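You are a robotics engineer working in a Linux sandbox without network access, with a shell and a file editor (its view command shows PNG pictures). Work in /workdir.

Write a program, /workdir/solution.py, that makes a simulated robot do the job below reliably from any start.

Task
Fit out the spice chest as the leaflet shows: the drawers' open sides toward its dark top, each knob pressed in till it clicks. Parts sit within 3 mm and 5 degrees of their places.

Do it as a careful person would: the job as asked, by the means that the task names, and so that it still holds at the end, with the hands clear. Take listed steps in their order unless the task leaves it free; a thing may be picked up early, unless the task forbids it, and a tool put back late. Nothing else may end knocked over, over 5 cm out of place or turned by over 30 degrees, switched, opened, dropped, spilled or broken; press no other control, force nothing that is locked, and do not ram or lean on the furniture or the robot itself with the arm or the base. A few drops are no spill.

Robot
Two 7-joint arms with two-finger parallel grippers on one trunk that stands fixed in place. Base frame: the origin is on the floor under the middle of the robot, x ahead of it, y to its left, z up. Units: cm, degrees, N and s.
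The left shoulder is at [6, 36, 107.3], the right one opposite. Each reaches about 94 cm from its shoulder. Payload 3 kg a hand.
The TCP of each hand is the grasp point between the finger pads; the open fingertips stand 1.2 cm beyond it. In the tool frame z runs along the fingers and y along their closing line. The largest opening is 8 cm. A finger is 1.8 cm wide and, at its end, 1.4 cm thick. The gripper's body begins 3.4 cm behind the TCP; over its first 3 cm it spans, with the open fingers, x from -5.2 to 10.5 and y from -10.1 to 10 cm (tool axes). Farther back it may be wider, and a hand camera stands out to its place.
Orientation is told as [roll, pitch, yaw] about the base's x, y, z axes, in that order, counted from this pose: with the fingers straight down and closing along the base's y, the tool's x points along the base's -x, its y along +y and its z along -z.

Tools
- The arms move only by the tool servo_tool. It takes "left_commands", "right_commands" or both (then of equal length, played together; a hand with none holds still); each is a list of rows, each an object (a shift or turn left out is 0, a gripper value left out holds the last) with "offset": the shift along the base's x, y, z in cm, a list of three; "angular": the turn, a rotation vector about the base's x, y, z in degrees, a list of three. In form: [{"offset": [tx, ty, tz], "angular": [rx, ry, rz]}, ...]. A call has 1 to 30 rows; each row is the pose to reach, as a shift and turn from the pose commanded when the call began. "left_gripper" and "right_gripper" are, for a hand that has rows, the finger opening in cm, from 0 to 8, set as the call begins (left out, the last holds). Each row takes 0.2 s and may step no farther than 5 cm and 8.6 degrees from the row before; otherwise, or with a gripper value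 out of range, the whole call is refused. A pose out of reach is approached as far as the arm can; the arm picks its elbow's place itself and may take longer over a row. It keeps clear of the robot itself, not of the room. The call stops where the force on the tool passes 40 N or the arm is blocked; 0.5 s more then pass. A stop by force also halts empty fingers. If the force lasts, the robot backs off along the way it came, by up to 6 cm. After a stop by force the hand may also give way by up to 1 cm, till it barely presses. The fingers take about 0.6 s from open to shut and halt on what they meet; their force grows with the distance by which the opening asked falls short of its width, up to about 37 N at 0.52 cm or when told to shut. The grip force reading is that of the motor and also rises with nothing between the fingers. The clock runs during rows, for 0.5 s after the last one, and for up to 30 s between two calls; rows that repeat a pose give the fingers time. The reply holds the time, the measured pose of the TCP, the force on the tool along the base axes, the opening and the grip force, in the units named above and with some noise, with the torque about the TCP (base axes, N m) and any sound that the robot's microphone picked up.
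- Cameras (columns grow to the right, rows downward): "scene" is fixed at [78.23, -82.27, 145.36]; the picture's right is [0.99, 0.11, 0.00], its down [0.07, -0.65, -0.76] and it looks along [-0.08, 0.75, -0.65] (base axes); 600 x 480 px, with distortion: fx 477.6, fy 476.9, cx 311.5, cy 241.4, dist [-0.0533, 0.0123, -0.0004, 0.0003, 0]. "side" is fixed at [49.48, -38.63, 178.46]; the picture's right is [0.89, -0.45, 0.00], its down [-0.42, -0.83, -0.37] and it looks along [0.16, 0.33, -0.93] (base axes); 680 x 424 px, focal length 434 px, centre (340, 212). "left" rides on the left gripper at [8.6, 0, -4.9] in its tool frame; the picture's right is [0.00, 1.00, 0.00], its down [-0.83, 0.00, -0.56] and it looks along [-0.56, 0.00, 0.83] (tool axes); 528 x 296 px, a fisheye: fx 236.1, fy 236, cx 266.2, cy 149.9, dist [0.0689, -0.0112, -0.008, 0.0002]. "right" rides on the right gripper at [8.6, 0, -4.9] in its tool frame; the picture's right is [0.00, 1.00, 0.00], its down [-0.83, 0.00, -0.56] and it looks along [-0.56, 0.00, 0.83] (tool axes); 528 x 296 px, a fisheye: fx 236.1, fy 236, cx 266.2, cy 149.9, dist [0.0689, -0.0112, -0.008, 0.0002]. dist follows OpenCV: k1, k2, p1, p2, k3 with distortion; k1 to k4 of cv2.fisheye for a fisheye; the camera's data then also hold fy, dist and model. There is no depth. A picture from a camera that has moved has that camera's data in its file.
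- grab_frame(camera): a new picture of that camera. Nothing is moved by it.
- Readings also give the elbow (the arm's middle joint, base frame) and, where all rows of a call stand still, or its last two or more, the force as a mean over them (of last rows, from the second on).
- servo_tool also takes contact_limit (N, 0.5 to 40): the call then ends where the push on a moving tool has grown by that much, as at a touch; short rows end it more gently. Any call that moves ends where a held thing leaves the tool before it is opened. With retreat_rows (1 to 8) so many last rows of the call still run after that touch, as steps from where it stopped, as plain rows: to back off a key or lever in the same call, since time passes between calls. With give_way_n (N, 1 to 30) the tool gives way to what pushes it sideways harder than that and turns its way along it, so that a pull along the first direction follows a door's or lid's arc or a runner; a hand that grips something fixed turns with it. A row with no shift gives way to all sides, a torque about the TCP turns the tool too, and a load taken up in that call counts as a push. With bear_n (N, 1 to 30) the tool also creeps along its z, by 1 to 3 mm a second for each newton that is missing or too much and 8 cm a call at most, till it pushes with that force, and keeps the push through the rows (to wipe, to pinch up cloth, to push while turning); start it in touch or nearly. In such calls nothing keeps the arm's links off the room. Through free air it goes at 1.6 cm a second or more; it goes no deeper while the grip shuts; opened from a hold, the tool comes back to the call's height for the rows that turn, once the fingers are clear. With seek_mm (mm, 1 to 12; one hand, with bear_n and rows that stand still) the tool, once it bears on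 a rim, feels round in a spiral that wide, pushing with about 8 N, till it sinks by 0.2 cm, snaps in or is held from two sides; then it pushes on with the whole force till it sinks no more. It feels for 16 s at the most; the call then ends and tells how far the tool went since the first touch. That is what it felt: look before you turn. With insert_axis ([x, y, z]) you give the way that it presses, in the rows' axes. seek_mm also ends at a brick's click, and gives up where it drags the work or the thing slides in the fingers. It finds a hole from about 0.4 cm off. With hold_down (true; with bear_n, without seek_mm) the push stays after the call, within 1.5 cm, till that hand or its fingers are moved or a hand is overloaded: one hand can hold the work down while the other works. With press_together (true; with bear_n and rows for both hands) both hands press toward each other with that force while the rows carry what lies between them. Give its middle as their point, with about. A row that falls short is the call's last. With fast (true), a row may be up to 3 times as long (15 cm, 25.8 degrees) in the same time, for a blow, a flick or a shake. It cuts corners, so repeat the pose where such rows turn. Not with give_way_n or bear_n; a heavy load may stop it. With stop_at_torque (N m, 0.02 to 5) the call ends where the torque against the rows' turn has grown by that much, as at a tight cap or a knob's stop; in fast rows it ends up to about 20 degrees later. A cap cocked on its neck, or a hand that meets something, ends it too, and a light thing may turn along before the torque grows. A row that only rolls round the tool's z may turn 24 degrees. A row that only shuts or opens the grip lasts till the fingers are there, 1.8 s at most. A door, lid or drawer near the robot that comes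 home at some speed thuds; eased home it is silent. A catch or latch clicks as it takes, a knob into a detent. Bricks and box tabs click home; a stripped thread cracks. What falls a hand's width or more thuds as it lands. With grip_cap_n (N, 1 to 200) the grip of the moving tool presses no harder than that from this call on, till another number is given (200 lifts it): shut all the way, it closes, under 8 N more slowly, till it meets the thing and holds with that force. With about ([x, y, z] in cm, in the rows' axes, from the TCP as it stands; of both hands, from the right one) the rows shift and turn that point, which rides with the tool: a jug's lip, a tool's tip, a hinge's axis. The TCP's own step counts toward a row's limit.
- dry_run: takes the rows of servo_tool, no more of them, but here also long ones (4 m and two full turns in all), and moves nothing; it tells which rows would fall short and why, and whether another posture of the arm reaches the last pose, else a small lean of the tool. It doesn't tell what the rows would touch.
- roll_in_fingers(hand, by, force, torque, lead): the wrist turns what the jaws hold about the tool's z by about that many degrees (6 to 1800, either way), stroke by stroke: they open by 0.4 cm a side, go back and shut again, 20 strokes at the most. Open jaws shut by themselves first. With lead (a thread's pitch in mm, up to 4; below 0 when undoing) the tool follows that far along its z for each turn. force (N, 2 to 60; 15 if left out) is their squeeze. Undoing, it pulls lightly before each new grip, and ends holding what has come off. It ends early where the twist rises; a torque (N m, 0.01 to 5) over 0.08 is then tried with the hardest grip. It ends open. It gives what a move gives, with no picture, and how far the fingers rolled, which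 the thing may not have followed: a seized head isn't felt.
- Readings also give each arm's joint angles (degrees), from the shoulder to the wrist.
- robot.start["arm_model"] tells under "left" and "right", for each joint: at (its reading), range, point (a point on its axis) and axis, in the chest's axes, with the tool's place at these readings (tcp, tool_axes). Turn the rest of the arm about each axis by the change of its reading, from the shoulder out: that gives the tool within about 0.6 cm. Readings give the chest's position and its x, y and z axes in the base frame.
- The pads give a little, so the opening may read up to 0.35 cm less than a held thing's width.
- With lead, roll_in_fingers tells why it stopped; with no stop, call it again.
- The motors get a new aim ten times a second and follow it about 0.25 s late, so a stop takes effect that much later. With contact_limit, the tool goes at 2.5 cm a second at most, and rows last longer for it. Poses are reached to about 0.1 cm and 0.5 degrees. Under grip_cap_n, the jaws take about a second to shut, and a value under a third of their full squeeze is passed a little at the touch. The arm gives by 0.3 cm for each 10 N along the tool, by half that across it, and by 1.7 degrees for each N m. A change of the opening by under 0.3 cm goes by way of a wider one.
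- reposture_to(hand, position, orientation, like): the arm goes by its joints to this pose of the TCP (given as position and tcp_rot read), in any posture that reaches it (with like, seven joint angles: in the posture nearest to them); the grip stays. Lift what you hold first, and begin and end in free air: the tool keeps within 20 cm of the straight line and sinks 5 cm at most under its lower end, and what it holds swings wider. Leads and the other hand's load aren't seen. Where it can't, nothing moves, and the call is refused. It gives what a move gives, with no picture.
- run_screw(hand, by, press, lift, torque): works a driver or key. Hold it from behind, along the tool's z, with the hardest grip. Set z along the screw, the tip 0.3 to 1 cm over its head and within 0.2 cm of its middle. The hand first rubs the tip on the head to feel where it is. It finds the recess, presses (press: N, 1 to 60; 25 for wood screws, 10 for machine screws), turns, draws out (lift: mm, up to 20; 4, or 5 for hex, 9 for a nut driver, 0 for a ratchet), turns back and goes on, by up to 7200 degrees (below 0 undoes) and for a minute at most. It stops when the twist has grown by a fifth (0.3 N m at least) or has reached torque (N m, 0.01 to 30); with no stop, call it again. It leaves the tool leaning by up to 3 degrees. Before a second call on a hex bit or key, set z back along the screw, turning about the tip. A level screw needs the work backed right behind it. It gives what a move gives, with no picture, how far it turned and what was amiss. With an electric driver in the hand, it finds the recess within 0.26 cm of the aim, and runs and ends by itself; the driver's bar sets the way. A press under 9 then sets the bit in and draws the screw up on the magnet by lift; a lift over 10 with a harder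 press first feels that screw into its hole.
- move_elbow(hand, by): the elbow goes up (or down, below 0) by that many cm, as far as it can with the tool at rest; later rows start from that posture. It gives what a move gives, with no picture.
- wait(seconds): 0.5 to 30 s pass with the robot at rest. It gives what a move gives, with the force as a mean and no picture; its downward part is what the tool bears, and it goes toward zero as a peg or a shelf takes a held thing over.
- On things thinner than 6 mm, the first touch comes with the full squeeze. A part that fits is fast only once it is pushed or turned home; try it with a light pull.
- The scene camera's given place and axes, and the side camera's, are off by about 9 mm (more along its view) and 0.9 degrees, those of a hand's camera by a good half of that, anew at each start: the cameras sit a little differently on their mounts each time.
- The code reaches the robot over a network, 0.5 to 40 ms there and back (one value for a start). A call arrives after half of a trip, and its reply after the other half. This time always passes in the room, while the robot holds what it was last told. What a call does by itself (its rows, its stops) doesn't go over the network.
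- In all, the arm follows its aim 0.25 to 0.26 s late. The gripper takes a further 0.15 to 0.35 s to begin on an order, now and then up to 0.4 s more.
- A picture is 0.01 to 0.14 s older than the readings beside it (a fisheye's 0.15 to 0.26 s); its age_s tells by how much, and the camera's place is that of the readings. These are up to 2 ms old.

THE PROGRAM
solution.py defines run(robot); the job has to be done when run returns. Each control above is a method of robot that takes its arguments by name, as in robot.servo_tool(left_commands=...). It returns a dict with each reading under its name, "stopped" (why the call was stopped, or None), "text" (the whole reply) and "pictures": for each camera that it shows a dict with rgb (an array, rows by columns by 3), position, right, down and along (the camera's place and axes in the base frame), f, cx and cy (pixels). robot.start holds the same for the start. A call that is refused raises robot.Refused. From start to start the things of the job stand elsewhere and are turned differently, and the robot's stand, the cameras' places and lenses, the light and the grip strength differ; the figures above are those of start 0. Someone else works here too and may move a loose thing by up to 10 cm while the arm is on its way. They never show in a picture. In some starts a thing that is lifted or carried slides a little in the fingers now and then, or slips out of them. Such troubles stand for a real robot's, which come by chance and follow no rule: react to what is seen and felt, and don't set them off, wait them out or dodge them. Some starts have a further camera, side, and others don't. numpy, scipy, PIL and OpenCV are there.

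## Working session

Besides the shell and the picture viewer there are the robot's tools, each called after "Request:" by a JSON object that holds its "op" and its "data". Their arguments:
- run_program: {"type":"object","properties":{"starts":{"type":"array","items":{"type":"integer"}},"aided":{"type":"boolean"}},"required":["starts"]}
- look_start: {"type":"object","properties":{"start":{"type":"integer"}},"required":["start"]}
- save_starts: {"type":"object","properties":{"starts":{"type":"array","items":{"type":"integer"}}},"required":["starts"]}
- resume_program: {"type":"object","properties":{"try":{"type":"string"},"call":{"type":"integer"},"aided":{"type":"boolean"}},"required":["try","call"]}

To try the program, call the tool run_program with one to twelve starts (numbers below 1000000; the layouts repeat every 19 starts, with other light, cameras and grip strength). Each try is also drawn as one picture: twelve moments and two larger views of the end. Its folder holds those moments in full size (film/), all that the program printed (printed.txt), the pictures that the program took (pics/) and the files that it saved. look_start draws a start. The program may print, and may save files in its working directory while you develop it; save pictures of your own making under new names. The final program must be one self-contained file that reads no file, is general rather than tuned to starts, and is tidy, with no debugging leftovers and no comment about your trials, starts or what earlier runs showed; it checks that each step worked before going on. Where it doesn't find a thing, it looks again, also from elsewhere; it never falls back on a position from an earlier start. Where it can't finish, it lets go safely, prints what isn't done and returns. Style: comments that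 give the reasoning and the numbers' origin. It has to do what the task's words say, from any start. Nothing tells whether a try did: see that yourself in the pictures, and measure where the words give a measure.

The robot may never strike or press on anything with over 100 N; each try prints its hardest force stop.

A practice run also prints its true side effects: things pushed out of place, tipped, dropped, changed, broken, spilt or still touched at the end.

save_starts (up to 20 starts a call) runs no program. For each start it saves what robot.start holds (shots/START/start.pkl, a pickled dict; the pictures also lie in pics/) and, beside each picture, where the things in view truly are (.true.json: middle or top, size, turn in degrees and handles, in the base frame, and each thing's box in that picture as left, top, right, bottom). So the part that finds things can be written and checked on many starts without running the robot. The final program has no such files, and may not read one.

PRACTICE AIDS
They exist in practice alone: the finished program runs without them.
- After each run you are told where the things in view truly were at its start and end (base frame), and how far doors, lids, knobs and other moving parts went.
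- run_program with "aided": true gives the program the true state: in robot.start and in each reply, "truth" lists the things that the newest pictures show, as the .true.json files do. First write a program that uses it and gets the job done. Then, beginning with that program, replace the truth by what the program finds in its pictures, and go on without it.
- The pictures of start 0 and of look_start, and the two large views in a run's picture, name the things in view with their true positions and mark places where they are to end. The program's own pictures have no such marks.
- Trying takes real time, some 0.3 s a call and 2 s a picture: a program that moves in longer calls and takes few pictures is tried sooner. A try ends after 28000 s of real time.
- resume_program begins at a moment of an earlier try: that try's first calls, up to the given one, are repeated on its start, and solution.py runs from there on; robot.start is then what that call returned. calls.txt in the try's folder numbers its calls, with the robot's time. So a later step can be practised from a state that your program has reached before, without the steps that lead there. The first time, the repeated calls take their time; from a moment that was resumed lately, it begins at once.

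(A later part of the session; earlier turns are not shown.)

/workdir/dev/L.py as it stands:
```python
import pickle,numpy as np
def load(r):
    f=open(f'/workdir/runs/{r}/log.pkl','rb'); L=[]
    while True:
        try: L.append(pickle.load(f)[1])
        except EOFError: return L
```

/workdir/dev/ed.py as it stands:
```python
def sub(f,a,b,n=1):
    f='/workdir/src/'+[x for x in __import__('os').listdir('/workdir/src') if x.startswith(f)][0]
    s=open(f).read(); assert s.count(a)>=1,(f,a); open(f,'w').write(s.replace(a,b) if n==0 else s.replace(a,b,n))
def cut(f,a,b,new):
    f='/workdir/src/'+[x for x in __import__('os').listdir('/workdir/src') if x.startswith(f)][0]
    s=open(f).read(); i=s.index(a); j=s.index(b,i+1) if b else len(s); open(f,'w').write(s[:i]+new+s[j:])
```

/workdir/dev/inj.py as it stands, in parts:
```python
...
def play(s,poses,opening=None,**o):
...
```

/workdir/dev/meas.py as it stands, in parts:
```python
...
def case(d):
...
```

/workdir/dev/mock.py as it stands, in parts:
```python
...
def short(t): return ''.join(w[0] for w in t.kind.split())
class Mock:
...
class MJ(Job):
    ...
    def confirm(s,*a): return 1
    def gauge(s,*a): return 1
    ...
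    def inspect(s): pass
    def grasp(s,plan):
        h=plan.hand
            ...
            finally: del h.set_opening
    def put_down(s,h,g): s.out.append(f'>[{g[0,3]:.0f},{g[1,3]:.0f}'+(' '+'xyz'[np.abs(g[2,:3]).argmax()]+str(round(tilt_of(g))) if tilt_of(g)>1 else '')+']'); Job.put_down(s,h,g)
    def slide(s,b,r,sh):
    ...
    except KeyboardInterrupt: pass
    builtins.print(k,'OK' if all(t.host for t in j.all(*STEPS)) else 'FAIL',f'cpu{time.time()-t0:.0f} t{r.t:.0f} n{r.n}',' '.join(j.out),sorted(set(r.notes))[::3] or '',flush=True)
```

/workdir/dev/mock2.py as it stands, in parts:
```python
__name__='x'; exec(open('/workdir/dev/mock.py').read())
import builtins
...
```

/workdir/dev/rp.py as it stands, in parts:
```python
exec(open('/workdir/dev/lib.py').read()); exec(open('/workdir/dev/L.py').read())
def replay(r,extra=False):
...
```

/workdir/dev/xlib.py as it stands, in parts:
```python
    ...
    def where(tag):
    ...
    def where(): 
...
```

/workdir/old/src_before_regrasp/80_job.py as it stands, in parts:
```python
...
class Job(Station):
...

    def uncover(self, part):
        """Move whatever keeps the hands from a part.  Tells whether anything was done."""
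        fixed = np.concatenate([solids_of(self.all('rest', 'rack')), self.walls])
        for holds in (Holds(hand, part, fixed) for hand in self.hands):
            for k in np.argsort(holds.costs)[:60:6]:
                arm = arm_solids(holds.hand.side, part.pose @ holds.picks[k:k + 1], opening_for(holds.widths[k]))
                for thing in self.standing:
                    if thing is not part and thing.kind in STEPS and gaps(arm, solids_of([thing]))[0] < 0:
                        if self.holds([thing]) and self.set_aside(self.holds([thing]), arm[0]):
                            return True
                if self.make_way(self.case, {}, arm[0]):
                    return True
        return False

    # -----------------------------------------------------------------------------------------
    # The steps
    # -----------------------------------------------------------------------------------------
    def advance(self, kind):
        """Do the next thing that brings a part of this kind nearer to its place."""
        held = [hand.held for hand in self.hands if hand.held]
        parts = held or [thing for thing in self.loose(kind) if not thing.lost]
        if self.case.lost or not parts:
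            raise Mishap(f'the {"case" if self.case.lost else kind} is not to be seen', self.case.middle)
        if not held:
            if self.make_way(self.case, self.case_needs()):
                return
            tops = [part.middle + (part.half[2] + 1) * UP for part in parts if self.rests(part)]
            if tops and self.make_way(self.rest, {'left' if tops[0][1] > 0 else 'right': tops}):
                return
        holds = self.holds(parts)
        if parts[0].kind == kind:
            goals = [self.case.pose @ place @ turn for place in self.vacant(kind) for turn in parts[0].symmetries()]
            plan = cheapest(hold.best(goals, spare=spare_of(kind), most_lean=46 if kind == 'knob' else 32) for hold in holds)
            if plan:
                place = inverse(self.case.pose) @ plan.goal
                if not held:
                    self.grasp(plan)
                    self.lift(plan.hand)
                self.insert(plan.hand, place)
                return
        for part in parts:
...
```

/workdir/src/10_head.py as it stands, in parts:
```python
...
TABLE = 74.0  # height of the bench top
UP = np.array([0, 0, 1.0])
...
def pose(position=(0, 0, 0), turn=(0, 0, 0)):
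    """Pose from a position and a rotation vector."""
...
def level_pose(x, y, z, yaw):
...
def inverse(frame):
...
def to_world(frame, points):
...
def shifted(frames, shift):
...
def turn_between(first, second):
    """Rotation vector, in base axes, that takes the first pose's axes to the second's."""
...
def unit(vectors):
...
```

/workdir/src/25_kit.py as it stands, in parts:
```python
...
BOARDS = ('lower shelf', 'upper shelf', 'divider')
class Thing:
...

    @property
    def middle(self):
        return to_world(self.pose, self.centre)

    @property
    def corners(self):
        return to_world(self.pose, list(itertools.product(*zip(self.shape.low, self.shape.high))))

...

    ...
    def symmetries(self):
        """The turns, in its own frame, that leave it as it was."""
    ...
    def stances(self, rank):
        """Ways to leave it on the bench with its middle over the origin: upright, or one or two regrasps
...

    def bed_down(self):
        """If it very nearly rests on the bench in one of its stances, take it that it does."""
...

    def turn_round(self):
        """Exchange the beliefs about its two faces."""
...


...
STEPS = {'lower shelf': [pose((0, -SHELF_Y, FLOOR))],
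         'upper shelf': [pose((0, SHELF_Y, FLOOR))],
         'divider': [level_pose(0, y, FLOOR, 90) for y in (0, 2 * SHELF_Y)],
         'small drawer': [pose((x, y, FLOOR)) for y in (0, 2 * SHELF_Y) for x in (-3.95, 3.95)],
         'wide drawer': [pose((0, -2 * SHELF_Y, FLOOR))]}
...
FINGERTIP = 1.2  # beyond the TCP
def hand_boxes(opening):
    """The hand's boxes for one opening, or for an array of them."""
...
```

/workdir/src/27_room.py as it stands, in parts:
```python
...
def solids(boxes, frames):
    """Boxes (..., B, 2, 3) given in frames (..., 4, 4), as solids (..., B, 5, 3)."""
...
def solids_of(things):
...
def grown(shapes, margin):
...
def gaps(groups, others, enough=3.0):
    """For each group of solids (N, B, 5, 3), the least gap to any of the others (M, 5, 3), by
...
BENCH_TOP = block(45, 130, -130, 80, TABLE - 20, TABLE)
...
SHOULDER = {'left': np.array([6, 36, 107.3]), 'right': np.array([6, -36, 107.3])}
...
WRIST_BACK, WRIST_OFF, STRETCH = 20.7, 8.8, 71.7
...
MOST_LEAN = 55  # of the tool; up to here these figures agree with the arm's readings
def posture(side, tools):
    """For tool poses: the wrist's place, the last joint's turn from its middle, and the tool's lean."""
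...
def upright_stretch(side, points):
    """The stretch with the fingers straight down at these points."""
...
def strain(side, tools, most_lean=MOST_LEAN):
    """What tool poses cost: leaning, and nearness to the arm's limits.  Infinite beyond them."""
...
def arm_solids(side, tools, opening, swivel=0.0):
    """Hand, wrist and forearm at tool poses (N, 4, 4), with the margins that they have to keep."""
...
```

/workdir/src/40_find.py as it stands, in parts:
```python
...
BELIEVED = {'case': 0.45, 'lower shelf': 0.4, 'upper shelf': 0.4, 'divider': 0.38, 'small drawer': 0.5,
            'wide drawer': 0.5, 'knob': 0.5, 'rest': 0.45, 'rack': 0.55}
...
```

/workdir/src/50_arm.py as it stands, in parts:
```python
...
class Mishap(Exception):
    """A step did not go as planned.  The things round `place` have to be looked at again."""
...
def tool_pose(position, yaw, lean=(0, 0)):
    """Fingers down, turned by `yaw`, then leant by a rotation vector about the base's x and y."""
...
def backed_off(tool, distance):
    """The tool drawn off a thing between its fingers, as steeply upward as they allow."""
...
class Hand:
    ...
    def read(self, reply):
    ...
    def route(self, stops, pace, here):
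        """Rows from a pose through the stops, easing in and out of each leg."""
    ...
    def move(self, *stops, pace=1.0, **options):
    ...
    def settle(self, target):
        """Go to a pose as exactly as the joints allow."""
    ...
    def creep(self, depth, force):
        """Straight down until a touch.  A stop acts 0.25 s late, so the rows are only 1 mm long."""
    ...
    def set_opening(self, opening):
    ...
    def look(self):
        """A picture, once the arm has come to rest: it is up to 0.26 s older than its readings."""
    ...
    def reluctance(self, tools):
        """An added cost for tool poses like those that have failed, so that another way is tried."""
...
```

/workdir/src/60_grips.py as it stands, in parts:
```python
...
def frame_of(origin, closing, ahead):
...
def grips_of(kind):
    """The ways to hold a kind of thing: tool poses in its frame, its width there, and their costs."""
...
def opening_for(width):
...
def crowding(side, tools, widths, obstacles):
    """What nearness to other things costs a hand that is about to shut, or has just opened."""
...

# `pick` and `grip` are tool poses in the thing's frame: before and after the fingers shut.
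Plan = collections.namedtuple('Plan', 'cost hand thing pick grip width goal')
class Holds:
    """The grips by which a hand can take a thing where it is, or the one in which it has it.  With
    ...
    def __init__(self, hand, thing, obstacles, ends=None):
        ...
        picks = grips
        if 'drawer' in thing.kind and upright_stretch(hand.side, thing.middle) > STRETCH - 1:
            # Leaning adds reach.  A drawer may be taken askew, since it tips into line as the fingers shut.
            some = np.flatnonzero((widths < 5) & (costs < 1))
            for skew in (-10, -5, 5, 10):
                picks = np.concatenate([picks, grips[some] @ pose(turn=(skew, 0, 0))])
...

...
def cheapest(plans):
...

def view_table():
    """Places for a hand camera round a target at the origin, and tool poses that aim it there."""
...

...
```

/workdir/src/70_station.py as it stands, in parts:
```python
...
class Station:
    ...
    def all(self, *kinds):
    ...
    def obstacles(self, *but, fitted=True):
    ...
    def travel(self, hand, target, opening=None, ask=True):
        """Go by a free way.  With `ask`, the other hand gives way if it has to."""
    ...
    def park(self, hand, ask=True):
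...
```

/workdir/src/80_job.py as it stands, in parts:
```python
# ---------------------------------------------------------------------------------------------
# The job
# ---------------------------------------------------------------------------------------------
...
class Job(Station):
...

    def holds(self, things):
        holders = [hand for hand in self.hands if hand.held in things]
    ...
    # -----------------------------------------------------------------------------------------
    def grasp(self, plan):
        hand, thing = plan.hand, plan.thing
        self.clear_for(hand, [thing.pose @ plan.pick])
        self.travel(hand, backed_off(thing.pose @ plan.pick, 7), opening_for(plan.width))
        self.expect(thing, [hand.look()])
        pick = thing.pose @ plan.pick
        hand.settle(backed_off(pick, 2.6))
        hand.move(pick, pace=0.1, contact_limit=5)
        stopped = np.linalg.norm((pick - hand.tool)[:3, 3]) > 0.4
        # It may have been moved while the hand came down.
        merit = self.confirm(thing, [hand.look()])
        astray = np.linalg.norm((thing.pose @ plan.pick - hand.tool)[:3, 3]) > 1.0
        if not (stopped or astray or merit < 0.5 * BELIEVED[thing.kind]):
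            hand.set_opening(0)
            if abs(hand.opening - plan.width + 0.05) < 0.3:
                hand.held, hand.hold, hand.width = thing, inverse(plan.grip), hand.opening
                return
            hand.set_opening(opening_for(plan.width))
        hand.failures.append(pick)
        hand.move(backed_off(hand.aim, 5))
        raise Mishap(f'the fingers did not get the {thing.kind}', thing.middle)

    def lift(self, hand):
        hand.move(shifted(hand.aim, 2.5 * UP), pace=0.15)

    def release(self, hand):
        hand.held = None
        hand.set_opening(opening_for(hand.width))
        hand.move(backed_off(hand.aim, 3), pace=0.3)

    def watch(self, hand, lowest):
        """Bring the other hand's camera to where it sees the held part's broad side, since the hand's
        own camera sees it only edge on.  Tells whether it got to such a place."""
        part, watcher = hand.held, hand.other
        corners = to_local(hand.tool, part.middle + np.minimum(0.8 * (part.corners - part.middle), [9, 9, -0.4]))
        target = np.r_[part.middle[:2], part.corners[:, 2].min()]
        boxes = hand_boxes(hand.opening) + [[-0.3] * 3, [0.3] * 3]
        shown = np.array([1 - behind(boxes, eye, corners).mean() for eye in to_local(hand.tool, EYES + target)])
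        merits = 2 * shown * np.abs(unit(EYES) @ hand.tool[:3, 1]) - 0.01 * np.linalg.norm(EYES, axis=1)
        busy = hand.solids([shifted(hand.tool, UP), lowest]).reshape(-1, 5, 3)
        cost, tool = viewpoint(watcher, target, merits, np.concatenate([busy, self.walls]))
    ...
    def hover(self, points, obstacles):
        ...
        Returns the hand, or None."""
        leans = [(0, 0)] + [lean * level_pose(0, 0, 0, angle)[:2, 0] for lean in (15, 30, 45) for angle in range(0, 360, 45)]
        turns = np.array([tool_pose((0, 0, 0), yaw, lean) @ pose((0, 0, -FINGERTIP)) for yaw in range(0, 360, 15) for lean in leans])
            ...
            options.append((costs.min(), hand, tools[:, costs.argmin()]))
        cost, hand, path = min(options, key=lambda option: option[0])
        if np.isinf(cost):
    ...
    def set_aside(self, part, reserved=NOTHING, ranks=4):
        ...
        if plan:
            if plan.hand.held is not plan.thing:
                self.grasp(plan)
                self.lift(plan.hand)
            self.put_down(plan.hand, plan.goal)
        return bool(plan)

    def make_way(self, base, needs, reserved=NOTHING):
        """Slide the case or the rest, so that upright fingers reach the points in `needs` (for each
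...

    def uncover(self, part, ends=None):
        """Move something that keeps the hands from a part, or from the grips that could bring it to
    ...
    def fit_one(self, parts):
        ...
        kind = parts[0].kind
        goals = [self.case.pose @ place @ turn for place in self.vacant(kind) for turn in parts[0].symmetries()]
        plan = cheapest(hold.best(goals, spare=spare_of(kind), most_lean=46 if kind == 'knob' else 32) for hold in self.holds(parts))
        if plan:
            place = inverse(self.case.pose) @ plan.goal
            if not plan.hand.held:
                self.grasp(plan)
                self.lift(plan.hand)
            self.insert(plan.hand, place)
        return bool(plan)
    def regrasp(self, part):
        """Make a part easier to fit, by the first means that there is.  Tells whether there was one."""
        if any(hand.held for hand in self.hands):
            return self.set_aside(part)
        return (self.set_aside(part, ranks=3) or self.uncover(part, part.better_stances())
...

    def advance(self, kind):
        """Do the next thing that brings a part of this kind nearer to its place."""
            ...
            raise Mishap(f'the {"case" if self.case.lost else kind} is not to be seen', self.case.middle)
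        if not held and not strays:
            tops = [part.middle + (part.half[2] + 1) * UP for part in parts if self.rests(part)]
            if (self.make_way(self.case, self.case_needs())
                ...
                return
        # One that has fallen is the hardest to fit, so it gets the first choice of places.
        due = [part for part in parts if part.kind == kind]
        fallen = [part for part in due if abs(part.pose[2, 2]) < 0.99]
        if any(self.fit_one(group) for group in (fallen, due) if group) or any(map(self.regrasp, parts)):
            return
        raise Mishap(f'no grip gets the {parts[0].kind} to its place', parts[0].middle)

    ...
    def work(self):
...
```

```bash
cd /workdir && python3 - <<'E'
exec(open('dev/ed.py').read())
# --- kit
sub('25',"""    @property
    def bounds(self):""","""    @property
    def upright(self):
        return (abs(self.pose[2, 2]) if self.kind in BOARDS else self.pose[2, 2]) > 0.99

    @property
    def bounds(self):""")
# --- passing
sub('60',"""def view_table():""",'''def meeting(tools, others, obstacles, place):
    """The cost and pose of the best way for a part to be in both hands near a place: both lean alike,
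    toward each other.  `tools` gives, for each side, its grip and opening."""
    left, right = (tools[side][0][:3, 2] for side in ('left', 'right'))
    between_ = inverse(frame_of(np.mean([grip[:3, 3] for grip, _ in tools.values()], axis=0), unit(right - left), unit(left + right)))
    frames = np.array([tool_pose(place + shift, yaw, (0, -lean)) @ between_ for yaw in range(-75, 76, 15) for lean in (0, 15)
                       for shift in itertools.product((0, 5), (-8, 0, 8), (0, 4, 8))])
    costs, arms = 0.1 * (frames[:, :3, 3] - place)[:, 2], []
    for side, (grip, opening) in tools.items():
        costs += strain(side, frames @ grip) + 0.01 * strain(side, shifted(frames @ grip, 7 * UP))
        arms.append(arm_solids(side, frames @ grip, opening))
        costs[gaps(np.concatenate([arms[-1], solids(others, frames)], axis=1), obstacles) < 2.5] = np.inf
    for k in np.argsort(costs)[:min(20, np.isfinite(costs).sum())]:
        if gaps(arms[0][k, None], arms[1][k])[0] > 1.5:
            return costs[k], frames[k]
    return np.inf, None


def passing(holds, seats, place):
    """Plans for the giver and the taker that pass a part on in the air, into a grip that can bring it
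    to one of the seats, or at least stand it upright."""
    part, giver, taker = holds.thing, holds.hand, holds.hand.other
    grips, widths, costs = grips_of(part.kind)
    tools = np.array(seats)[:, None] @ grips
    lean = posture(taker.side, tools)[2].min(axis=0)
    costs = costs + np.minimum(strain(taker.side, tools, 32).min(axis=0), np.where(lean < 46, 4 + (lean / 25) ** 2, np.inf))
    useful = np.argsort(costs)[:min(600, np.isfinite(costs).sum())]
    hands = [solids(hand_boxes(opening_for(widths[useful])), grips[useful] @ pose((0, 0, -back))) for back in (0, 4, 8)]
    pairs = []
    for k in np.argsort(holds.costs)[:60]:
        apart = np.degrees(np.arccos(np.clip(grips[useful, :3, 2] @ holds.grips[k, :3, 2], -1, 1)))
        room = gaps(np.concatenate(hands, axis=1), solids(hand_boxes(opening_for(holds.widths[k])), holds.grips[k]))
        total = holds.costs[k] + costs[useful] + 2 * (apart / 50) ** 2 - 0.5 * room
        total[(room < 1.5) | (apart < 45) | (apart > 2 * MOST_LEAN)] = np.inf
        pairs += [(total[n], k, useful[n]) for n in np.argsort(total)[:3] if np.isfinite(total[n])]
    options = []
    for total, k, n in sorted(pairs)[:30]:
        cost, frame = meeting({giver.side: (holds.grips[k], opening_for(holds.widths[k])), taker.side: (grips[n], opening_for(widths[n]))},
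                              part.bounds, holds.obstacles, place)
        if frame is not None:
            cost += holds.costs[k] + costs[n] + taker.reluctance(frame @ grips[n]) + giver.reluctance(frame @ holds.grips[k])
            options.append((Plan(cost, giver, part, holds.picks[k], holds.grips[k], holds.widths[k], frame),
                            Plan(cost, taker, part, grips[n], grips[n], widths[n], frame)))
    return min(options, key=lambda plans: plans[0].cost, default=None)


def view_table():''')
# --- job
cut('80',"    def grasp(self, plan):","    def release(self, hand):",'''    def grasp(self, plan):
        hand, thing = plan.hand, plan.thing
        self.clear_for(hand, [thing.pose @ plan.pick])
        self.travel(hand, backed_off(thing.pose @ plan.pick, 7), opening_for(plan.width))
        hand.failures.append(thing.pose @ plan.pick)  # until it has worked
        self.expect(thing, [hand.look()])
        arrived = self.reach(plan)
        # It may have been moved while the hand came down.
        merit = self.confirm(thing, [hand.look()])
        astray = np.linalg.norm((thing.pose @ plan.pick - hand.tool)[:3, 3]) > 1.0
        self.pinch(plan, arrived and not astray and merit > 0.5 * BELIEVED[thing.kind])

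    def reach(self, plan):
        """Bring the open fingers round a thing.  Tells whether nothing stopped them."""
        hand, pick = plan.hand, plan.thing.pose @ plan.pick
        hand.settle(backed_off(pick, 2.6))
        hand.move(pick, pace=0.1, contact_limit=5)
        return np.linalg.norm((pick - hand.tool)[:3, 3]) < 0.4

    def pinch(self, plan, ready):
        """Shut the fingers if they are ready, and withdraw unless they then have the thing."""
        hand, thing = plan.hand, plan.thing
        if ready:
            hand.set_opening(0)
            if abs(hand.opening - plan.width + 0.05) < 0.3:
                hand.held, hand.hold, hand.width = thing, inverse(plan.grip), hand.opening
                hand.failures.pop()
                return
            hand.set_opening(opening_for(plan.width))
        hand.move(backed_off(hand.aim, 5))
        raise Mishap(f'the fingers did not get the {thing.kind}', thing.middle)

    def take(self, plan):
        if not plan.hand.held:
            self.grasp(plan)
            self.lift(plan.hand)

    def lift(self, hand):
        hand.move(shifted(hand.aim, 2.5 * UP), pace=0.15)

''')
sub('80',"""            if plan.hand.held is not plan.thing:
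                self.grasp(plan)
                self.lift(plan.hand)
""","            self.take(plan)\n")
sub('80',"""            if not plan.hand.held:
                self.grasp(plan)
                self.lift(plan.hand)
            self.insert""","""            self.take(plan)
            self.insert""")
sub('80',"""        goals = [self.case.pose @ place @ turn for place in self.vacant(kind) for turn in parts[0].symmetries()]
        plan = cheapest(hold.best(goals,""","""        plan = cheapest(hold.best(self.seats(parts[0]),""")
sub('80',"""    def holds(self, things):""","""    def seats(self, part):
        return [self.case.pose @ place @ turn for place in self.vacant(part.kind) for turn in part.symmetries()]

    def holds(self, things):""")
sub('80',"""    def make_way(self""",'''    def hand_over(self, part):
        """Turn a board or drawer by passing it to the other hand.  Tells whether there was a way to."""
        place = np.array([self.front + 9, 0, TABLE + 12])
        options = [passing(holds, self.seats(part), place) for holds in self.holds([part]) if part.kind != 'knob']
        give, take = min(filter(None, options), key=lambda plans: plans[0].cost, default=(None, None))
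        if give:
            self.take(give)
            part.place, meet = None, give.goal @ inverse(give.hand.hold)
            self.clear_for(give.hand, [meet])
            self.travel(give.hand, meet)
            take.hand.failures.append(give.goal @ take.pick)  # until it has worked
            self.travel(take.hand, backed_off(part.pose @ take.pick, 8), opening_for(take.width), False)
            self.gauge(give.hand, True)
            self.pinch(take, self.reach(take))
            self.release(give.hand)
            give.hand.move(backed_off(give.hand.aim, 6))
        return bool(give)

    def make_way(self''')
cut('80',"        if any(hand.held for hand in self.hands):\n            return self.set_aside(part)","    def advance",'''        return (self.set_aside(part, ranks=1) or self.hand_over(part) or self.set_aside(part)
                or not any(hand.held for hand in self.hands) and (self.drag(part) or self.uncover(part)))

''')
sub('80',"""        if not held and not strays:
            tops =""","""        # One that has fallen is the hardest to fit, so it gets the first choice of places.
        fallen = [part for part in parts if not part.upright]
        if not (held or strays or fallen):
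            tops =""")
cut('80',"        # One that has fallen is the hardest to fit, so it gets the first choice of places.\n        due","        raise Mishap(f'no grip","""        for group in (fallen, parts):
            due = [part for part in group if part.kind == kind]
            if due and self.fit_one(due) or any(map(self.regrasp, group)):
                return
""")
E
cat > dev/mock3.py <<'E'
# recover from states taken from real logs: mock3.py run:pic ...
__name__='x'; exec(open('/workdir/dev/mock.py').read()); exec(open('/workdir/dev/L.py').read())
import builtins
def from_state(st,k=0):
    r=Mock(k); j=MJ(r); j.robot=r; j.out=[]; j.front,j.walls,j.drawn=st['front'],st['walls'],st['drawn'].copy()
    for t,(kind,T,lost,signs,place) in zip(j.things,st['things']):
        t.pose,t.lost,t.place=T.copy(),lost,place; t.host=j.case if place is not None else None; t.home=place is not None
    for h in j.hands: j.park(h)
    return j
def go(j,name,t=None):
    global print
    t0=time.time(); seen=[]; t=t or [t for t in j.standing if not t.upright][0]; j.dropped=t
    st=f'{name} {short(t)} {t.middle.round()} up{t.pose[2,:3].round(1)}'.replace('  ',' ')
    def print(*a):
        j.out.append('!'+str(a[0])[9:40]); seen.append(1)
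        if len(seen)>2: raise KeyboardInterrupt
    def press(h,p):
        p.home=True
        if p is t: raise KeyboardInterrupt
    j.press=press
    try: j.work()
    except KeyboardInterrupt: pass
    builtins.print('OK' if t.home else 'FAIL',st,f'cpu{time.time()-t0:.0f}',' '.join(j.out),sorted(set(j.robot.notes))[::3] or '',flush=True)
if sys.argv[1:] and ':' in sys.argv[1]:
  for a in sys.argv[1:]:
    run,i=a.split(':'); go(from_state([p for p in load(run) if p.get('i')==int(i)][0]['state']),a)
E
python3 - <<'E'
s=open('/workdir/dev/mock.py').read()
i=s.index("    def grasp(s,plan):"); k=s.index("    def put_down")
s=s[:i]+'''    def pinch(s,plan,ready):
        h=plan.hand; T=plan.thing.pose@plan.pick; sk=np.linalg.norm(turn_between(plan.pick,plan.grip)); ln=posture(h.side,T)[2]
        s.out.append(('=>' if h.other.held else '')+f'{h.side[0].upper()}{short(plan.thing)}'+(f'{ln:.0f}°' if ln>1 else '')+(f'sk{sk:.0f}' if sk>1 else '')+('x' if plan.width>6.9 else '')+(f'({plan.cost:.1f})' if plan.cost>3 else ''))
        s.robot.w=plan.width; Job.pinch(s,plan,ready)
    def drag(s,t):
        m=t.middle; ok=Job.drag(s,t)
        if ok:
            s.out.append(f'drag{(t.middle-m)[:2].round()}'); t.lost=False
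            if t.kind!='knob':
                best=max((S@U for r in range(3) for S in t.stances(r) for U in t.symmetries()),key=lambda F:F[2,:3]@t.pose[2,:3])
                F=pose(np.r_[t.middle[:2],to_world(best,t.centre)[2]],np.degrees(unit(np.cross(t.pose[:3,:3]@best[2,:3],UP))*np.arccos(min(1,best[2,:3]@t.pose[2,:3]))))@pose(-t.middle)@t.pose
                if gaps(solids(t.bounds,F)[None],s.obstacles(t))[0]>-.1: t.pose=F
        return ok
'''+s[k:]
open('/workdir/dev/mock.py','w').write(s)
E
for r in 017_start60 016_start40 016_start43 016_start46 017_start64 017_start65; do echo -n "$r:"; grep -A400 -m1 ">> uncover" runs/$r/log.txt | grep -m1 -o "pic [0-9]*"; grep -B40 -m1 ">> uncover" runs/$r/log.txt | grep  "pic [0-9]*" | tail -1; done
```

```text
017_start60:pic 37
#150 pic 36 left
016_start40:pic 38
#148 pic 37 left
016_start43:pic 50
#202 pic 49 left
016_start46:pic 43
#172 pic 42 left
017_start64:pic 104
#527 pic 103 right
017_start65:pic 105
#530 pic 104 right
```

```bash
cd /workdir && grep -n -m3 -E ">> uncover|slipped" runs/017_start60/log.txt | cut -c1-80; grep -B12 -m1 ">> uncover" runs/017_start60/log.txt | cut -c1-100; grep -A8 -m1 ">> uncover" runs/017_start60/log.txt | cut -c1-100
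```

```text
156:>> uncover lower shelf@[86.9 34.6 78.2] 
158:>> uncover lower shelf@[86.9 34.6 78.2]
236:!! MISHAP insert the lower shelf slipped out of the fingers [81.04 19.67 78.
<< confirm rack@[68.  35.5 75. ]  = 0.94 moved [-0.04  0.03] 0.0
<< confirm lower shelf@[86.9 34.6 78.2]  = 0.95 moved [ 0.16 -0.23] -0.0
<< confirm upper shelf@[80.8 35.4 78.2]  = 0.88 moved [-0.01  0.15] 0.1
<< confirm rest@[80.8 35.1 75.3]  = 0.78 moved [ 0.07 -0.24] 0.0
<< confirm divider@[75.1 38.8 78.2]  = 0.80 moved [ 0.12 -0.3 ] -0.9
<< confirm divider@[74.6 32.3 78.2]  = 0.74 moved [ 0.14 -0.2 ] 0.1
<< confirm knob@[78.5 45.7 75.5]  = 0.89 moved [ 0.02 -0.04] -0.1
<< confirm knob@[83.4 46.4 75.5]  = 0.83 moved [ 0.   -0.03] 0.1
<< confirm knob@[64.  17.9 75.5]  = 0.64 moved [-0.02 -0.12] -0.0
STOCK  c(72.0,-3.2,87) wd(67.1,-25.1,-84)[-1.  3.] sd(88.1,-12.8,156)[-3.  4.] sd(77.9,-24.6,-164)[-
<< slide = True moved [-2.86  0.78] 0.0
>> advance lower shelf
>> uncover lower shelf@[86.9 34.6 78.2] 
>> uncover lower shelf@[86.9 34.6 78.2] 
<< uncover = False moved [0. 0.] 0.0
>> uncover lower shelf@[86.9 34.6 78.2]
<< uncover = False moved [0. 0.] 0.0
>> drag lower shelf@[86.9 34.6 78.2]
#151 271.9 l n30 {'gripper': 0.0} [86.61 34.81 89.9 ] [  14.5    3.8 -149.8] F [ 0.2  0.2 -1.1] o 0.
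#152 274.7 l n9 {'t_limit': 4} [86.73 34.84 84.73] [  14.6    3.7 -149.6] F [ 0.7 -0.2 -0.3] o 0.0 E
#153 278.6 l n25 {'t_limit': 2.5} [86.65 34.81 83.17] [  14.5    3.7 -149.6] F [ 0.  -0.4  0. ] o 0.
#154 281.1 l n10 {'bear_n': 3} [86.69 38.82 83.17] [  14.5    3.8 -149.6] F [-0.6 -0.4  1.3] o 0.0 E
```

```bash
cd /workdir && python3 - <<'E'
exec(open('dev/ed.py').read())
sub('60',"""        if 'drawer' in thing.kind and upright_stretch(hand.side, thing.middle) > STRETCH - 1:
            # Leaning adds reach.  A drawer may be taken askew, since it tips into line as the fingers shut.
            some = np.flatnonzero((widths < 5) & (costs < 1))
            for skew in (-10, -5, 5, 10):""","""        if thing.kind in STEPS and thing.kind != 'knob' and upright_stretch(hand.side, thing.middle) > STRETCH - 1:
            # Leaning adds reach.  A part may be taken askew, since it tips into line as the fingers shut;
            # a board has 6 degrees of play in the rest.
            some = np.flatnonzero((widths < 5) & (costs < 1))
            for skew in (-4, 4) if thing.kind in BOARDS else (-10, -5, 5, 10):""")
cut('80',"    def uncover(self","    # -----------------------------------------------------------------------------------------\n    # The steps",'''    def uncover(self, part):
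        """Move something that keeps the hands from gripping or touching a part.  Tells whether anything
        was done."""
        fixed = np.concatenate([solids_of(self.all('rest', 'rack')), self.walls])
        movable = [thing for thing in self.standing if thing is not part and not thing.lost and thing.kind not in ('rest', 'rack')]
        trouble = [5 if thing.kind in BOARDS else 3 for thing in movable]
        options = []
        for hand in self.hands:
            holds, touches = Holds(hand, part, fixed), shifted(POKES, part.top + 0.6 * UP)
            costs = np.r_[holds.costs, 5 + poking(hand, touches, fixed)]
            arms = arm_solids(hand.side, np.concatenate([part.pose @ holds.picks, touches]),
                              np.r_[opening_for(holds.widths), np.zeros(len(touches))])[np.isfinite(costs)]
            blocks = np.array([gaps(arms, solids_of([thing]), 0.1) < 0 for thing in movable]).T
            options += zip(costs[np.isfinite(costs)] + blocks @ trouble, arms, map(tuple, blocks))
        tried = set()
        for _, arm, blocked in sorted(options, key=lambda option: option[0]):
            if blocked not in tried and len(tried) < 4 and any(blocked):
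                tried.add(blocked)
                for thing in itertools.compress(movable, blocked):
                    if self.make_way(thing, {}, grown(arm, 1.5)) if thing is self.case else self.set_aside(thing, arm, 1):
                        return True
        return False

    def way_out(self, part):
        """Shifts that lead a part round the other things to where there is room and reach to grip it."""
        steps = np.arange(-24, 25, 2.0)
        shifts = np.dstack(np.meshgrid(steps, steps, [0], indexing='ij'))
        frames = shifted(np.tile(part.pose, shifts.shape[:2] + (1, 1)), shifts)
        others, here = np.concatenate([self.obstacles(part), solids(self.case.bounds, self.case.pose)]), (len(steps) // 2,) * 2
        gap, room = (gaps(solids(part.bounds, shifted(frames, height * UP).reshape(-1, 4, 4)), others, 7.0).reshape(shifts.shape[:2])
                     for height in (0.3, TABLE + 1 - part.middle[2]))
        beyond = np.min([upright_stretch(side, part.middle * [1, 1, 0] + shifts + (TABLE + 2) * UP) for side in SHOULDER], axis=0)
        ends = np.maximum(0, beyond - STRETCH + 2) - room
        tolls = 0.2 + 3 * np.maximum(0, min(0.3, gap[here]) - gap)  # it may brush past things, but not go through them
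        tolls[part.corners[:, 0].min() + shifts[..., 0] < min(self.front + 3, part.corners[:, 0].min())] = np.inf
        costs = ends
        for _ in range(2 * len(steps)):
            costs = np.minimum(ends, ndimage.minimum_filter(costs + tolls, 3, mode='constant', cval=np.inf))
        cells = [here]
        while costs[cells[-1]] < ends[cells[-1]] and costs[here] < ends[here] - 1:
            near = [cell for cell in np.ndindex(costs.shape) if np.abs(np.subtract(cell, cells[-1])).max() == 1]
            cells.append(min(near, key=lambda cell: costs[cell] + tolls[cell] + 1e-3 * np.hypot(*np.subtract(cell, cells[-1]))))
        return shifts[tuple(np.transpose(cells))]

    def drag(self, part):
        """Draw a part that offers no grip into the open, with the fingertips resting on it.  Tells
        whether there was a way to."""
        shifts = [] if self.rests(part) else self.way_out(part)
        for count in range(len(shifts), 1, -1):
            hand = self.hover(part.top + shifts[:count], self.obstacles(part))
            if hand:
                hand.move(shifted(hand.aim, -(HOVER - 1.2) * UP), pace=0.15, contact_limit=4)
                hand.creep(2.5, TOUCH)
                rows = hand.route([shifted(hand.aim, shift) for shift in shifts[1:count]], 0.3, hand.aim)
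                hand.play(rows[:30], bear_n=3)
                part.pose, part.lost = shifted(part.pose, (hand.tool[:3, 3] - part.top) * [1, 1, 0]), True
                hand.move(shifted(hand.aim, 5 * UP))
                self.review(part.middle)
                return True
        return False

''')
sub('25',"""    @property
    def upright(self):""","""    @property
    def top(self):
        \"\"\"The point straight above its middle.\"\"\"
        return self.middle + UP * (self.half / (np.abs(self.pose[2, :3]) + 1e-9)).min()

    @property
    def upright(self):""")
cut('80',"        leans = [(0, 0)] +","        cost, hand, path = min(options",'''        tools = np.array([shifted(POKES, point + 0.6 * UP) for point in points])
        options = []
        for hand in self.hands:
            above = shifted(tools[0], HOVER * UP)
            costs = strain(hand.side, above) + hand.reluctance(above) + np.mean([poking(hand, row, obstacles) for row in tools], axis=0)
            options.append((costs.min(), hand, tools[:, costs.argmin()]))
''')
sub('60',"# `pick` and `grip`",'''# Tool poses with the fingertips at the origin.
POKES = np.array([tool_pose((0, 0, 0), yaw, lean * level_pose(0, 0, 0, angle)[:2, 0]) @ pose((0, 0, -FINGERTIP))
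                  for yaw in range(0, 360, 15) for lean in (0, 15, 30, 45) for angle in range(0, 360 if lean else 1, 45)])


def poking(hand, tools, obstacles):
    """What tool poses cost a hand with shut fingers."""
    return strain(hand.side, tools) + crowding(hand.side, tools, np.full(len(tools), -1.5), obstacles)


# `pick` and `grip`''')
E
A=""; for r in 017_start60 016_start40 016_start43 016_start46 017_start65; do k=1; [ $r = 016_start43 -o $r = 016_start46 ] && k=2; A="$A $r:$(awk -v k=$k '/slipped/{n++} n>=k&&/>> advance/{f=1} f&&/ pic /{print $3; exit}' runs/$r/log.txt)"; done; echo $A; python3 dev/mock3.py $A 017_start64:109
```

```text
017_start60:53 016_start40:38 016_start43:50 016_start46:43 017_start65:116
OK 017_start60:53 ls [79. 14. 74.] up[ 0. -1. 0.] cpu28 drag[0. 2.] Rwd >[68,-28] Rsd15°(3.6) >[72,-48] nw Rc ~case[0,-4] Llsx(11.3) =>Rls45°(11.3) =>Lls23° 
FAIL 016_start40:38 ls [92. 21. 76.] up[-0. -0.9 -0.4] cpu0 !the lower shelf is not to be se !the lower shelf is not to be se !the lower shelf is not to be se 
OK 016_start43:50 us [78. 14. 76.] up[-0.1 1.  0.2] cpu10 Lus25°x(12.9) =>Rus41°(12.9) >[64,-48] nw Rus 
OK 016_start46:43 us [73. 10. 76.] up[0. 0.9 0.4] cpu26 Rc ~case[-2,-7] drag[-4. -4.] Rsd >[62,-48] Rc ~case[7,-5] Lusx(11.3) =>Rus45°(11.3) >[66,2] Rwd >[80,-48] Rc ~case[-8,-1] Rus 
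FAIL 017_start65:116 k [91. 11. 75.] up[-1.  0.  0.2] cpu0 !the knob is not to be seen. !the knob is not to be seen. !the knob is not to be seen. 
FAIL 017_start64:109 k [79. 43. 75.] up[-1.  0.  0.2] cpu2 Lk7°(4.8) >[71,40 x76] Lk31°(6.8) !the knob is not to be seen. !the knob is not to be seen. !the knob is not to be seen. 
```

```bash
cd /workdir && python3 - <<'E'
exec(open('dev/ed.py').read())
cut('25',"    def bed_down(self):","    def turn_round",'''    def bedded(self):
        """The pose in which it would lie on the bare bench, and how far it has to tip for that."""
        up, options = self.pose[2, :3], []
        for stance in self.stances(0) + self.stances(1) + self.stances(2) * (self.kind != 'knob'):
            for wanted in (stance @ self.symmetries())[:, 2, :3]:
                if self.kind == 'knob':  # it may have rolled any way about its axis
                    wanted = unit(up * [1, 1, 0]) * np.hypot(*wanted[:2]) + wanted[2] * UP
                angle = np.degrees(np.arccos(np.clip(up @ wanted, -1, 1)))
                turn = pose(np.r_[self.middle[:2], to_world(stance, self.centre)[2]], angle * unit(np.cross(self.pose[:3, :3] @ wanted, UP)))
                options.append((turn @ pose(-self.middle) @ self.pose, angle))
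        return min(options, key=lambda option: option[1])

    def bed_down(self):
        """If it very nearly rests on the bench, take it that it does."""
        frame, angle = self.bedded()
        if angle < (14 if self.kind == 'knob' else 4.5) and abs(self.middle - to_world(frame, self.centre))[2] < 0.35:
            self.pose = frame

''')
cut('80',"    def way_out(self","    def drag(self",'''    def way_out(self, part):
        """Shifts that lead a part round the other things to a place where a hand can grip it from above."""
        steps = np.arange(-24, 25, 2.0)
        shifts, here = np.dstack(np.meshgrid(steps, steps, [0], indexing='ij')), (len(steps) // 2,) * 2
        others = np.concatenate([self.obstacles(part), solids(self.case.bounds, self.case.pose)])

        def everywhere(frame):
            return shifted(np.tile(frame, (len(steps) ** 2, 1, 1)), shifts.reshape(-1, 3))

        bedded, ends = part.bedded()[0], []
        grips, widths, costs = grips_of(part.kind)
        tools = bedded @ grips
        costs = costs + np.where(gaps(solids(hand_boxes(widths), tools), BENCH_TOP) > 0.05, (posture('left', tools)[2] / 25) ** 2, np.inf)
        for k, side in itertools.product(np.argsort(costs)[:6], SHOULDER):
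            ends.append(strain(side, everywhere(tools[k])) + crowding(side, everywhere(tools[k]), np.full(len(steps) ** 2, widths[k]),
                                                                      grown(others, 0.7)))
        room, gap = (gaps(solids(part.bounds, everywhere(frame)), others) for frame in (bedded, shifted(part.pose, 0.3 * UP)))
        ends, gap = np.where(room > 0.5, np.min(ends, axis=0), np.inf).reshape(shifts.shape[:2]), gap.reshape(shifts.shape[:2])
        tolls = 0.3 + 3 * np.maximum(0, min(0.3, gap[here]) - gap) ** 2  # it may brush past things, but not go through them
        tolls[part.corners[:, 0].min() + shifts[..., 0] < min(self.front + 3, part.corners[:, 0].min())] = np.inf
        costs, ends[here] = ends, np.inf
        for _ in range(2 * len(steps)):
            costs = np.minimum(ends, ndimage.minimum_filter(costs + tolls, 3, mode='constant', cval=np.inf))
        cells = [here]
        while costs[cells[-1]] < min(ends[cells[-1]], 20):
            near = [cell for cell in np.ndindex(costs.shape) if np.abs(np.subtract(cell, cells[-1])).max() == 1]
            cells.append(min(near, key=lambda cell: costs[cell] + tolls[cell] + 1e-3 * np.hypot(*np.subtract(cell, cells[-1]))))
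        return shifts[tuple(np.transpose(cells))]

''')
s=open('/workdir/dev/mock.py').read()
i=s.index("            if t.kind!='knob':\n                best"); k=s.index("        return ok\n    def put_down")
s=s[:i]+"            if gaps(solids(t.bounds,t.bedded()[0])[None],s.obstacles(t))[0]>-.1: t.pose=t.bedded()[0]\n"+s[k:]
open('/workdir/dev/mock.py','w').write(s)
E
sed -i 's/t.pose,t.lost,t.place=T.copy(),lost,place/t.pose,t.lost,t.place=T.copy(),False,place/' dev/mock3.py
(python3 dev/mock3.py 017_start60:53 016_start40:38 016_start40:50  016_start43:50 & python3 dev/mock3.py 016_start46:43 017_start65:126 017_start64:104; wait)
```

```text
OK 017_start60:53 ls [79. 14. 74.] up[ 0. -1. 0.] cpu18 drag[-4.  4.] Llsx(11.3) =>Rls45°(11.3) >[80,-48] nw Rls 
OK 016_start40:38 ls [92. 21. 76.] up[-0. -0.9 -0.4] cpu19 drag[-2. 20.] drag[-8.  6.] Lls8°x(12.9) =>Rls45°(12.9) 
OK 016_start46:43 us [73. 10. 76.] up[0. 0.9 0.4] cpu38 Rc ~case[-2,-7] Rsd >[62,-48] Lc ~case[6,-3] drag[-4. -2.] Lusx(11.3) =>Rus45°(11.3) >[70,4] Lc ~case[-5,4] Lus 
OK 016_start40:50 ls [92. 24. 74.] up[-0. -1. -0.] cpu30 drag[-1. 12.] drag[-9. 10.] Lls8°x(12.9) =>Rls45°(12.9) 
FAIL 017_start65:126 k [92. 7. 75.] up[-1.  0.  0.2] cpu34 !no grip gets the knob to its pl !no grip gets the knob to its pl !no grip gets the knob to its pl 
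OK 017_start64:104 k [76. 42. 75.] up[-1.  0.  0.2] cpu3 Lk(3.1) >[69,43 x76] nw Lk31°(6.2) 
OK 016_start43:50 us [78. 14. 76.] up[-0.1 1.  0.2] cpu11 Lus25°x(12.9) =>Rus41°(12.9) >[64,-48] nw Rus 
```

```bash
cd /workdir && ls && wc -l src/*.py && cat mk.sh && ls runs 2>/dev/null | tail -30; ls -d */ 
```

```text
crop.py
dev
mk.sh
old
pics
runs
shots
solution.py
src
start0
tmp
    83 src/10_head.py
   118 src/20_shapes.py
   169 src/25_kit.py
   121 src/27_room.py
   255 src/30_vision.py
   287 src/40_find.py
   135 src/45_fallen.py
   172 src/50_arm.py
   241 src/60_grips.py
   275 src/70_station.py
   579 src/80_job.py
  2435 total
#!/bin/bash
# mk.sh experiment.py : build a development solution
cd /workdir; cat src/*.py dev/dbg.py "$@" > solution.py; python3 -m pyflakes solution.py 2>/dev/null | head; python3 -c "import ast;ast.parse(open('solution.py').read())"
010_start0
011_start0
011_start14
011_start4
011_start7
012_start0
013_start4
014_start0
014_start14
014_start4
014_start7
015_start20
015_start21
015_start24
015_start29
015_start30
015_start35
016_start40
016_start43
016_start46
017_start57
017_start58
017_start59
017_start60
017_start61
017_start62
017_start63
017_start64
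017_start65
017_start67
dev/
old/
pics/
runs/
shots/
src/
start0/
tmp/
```

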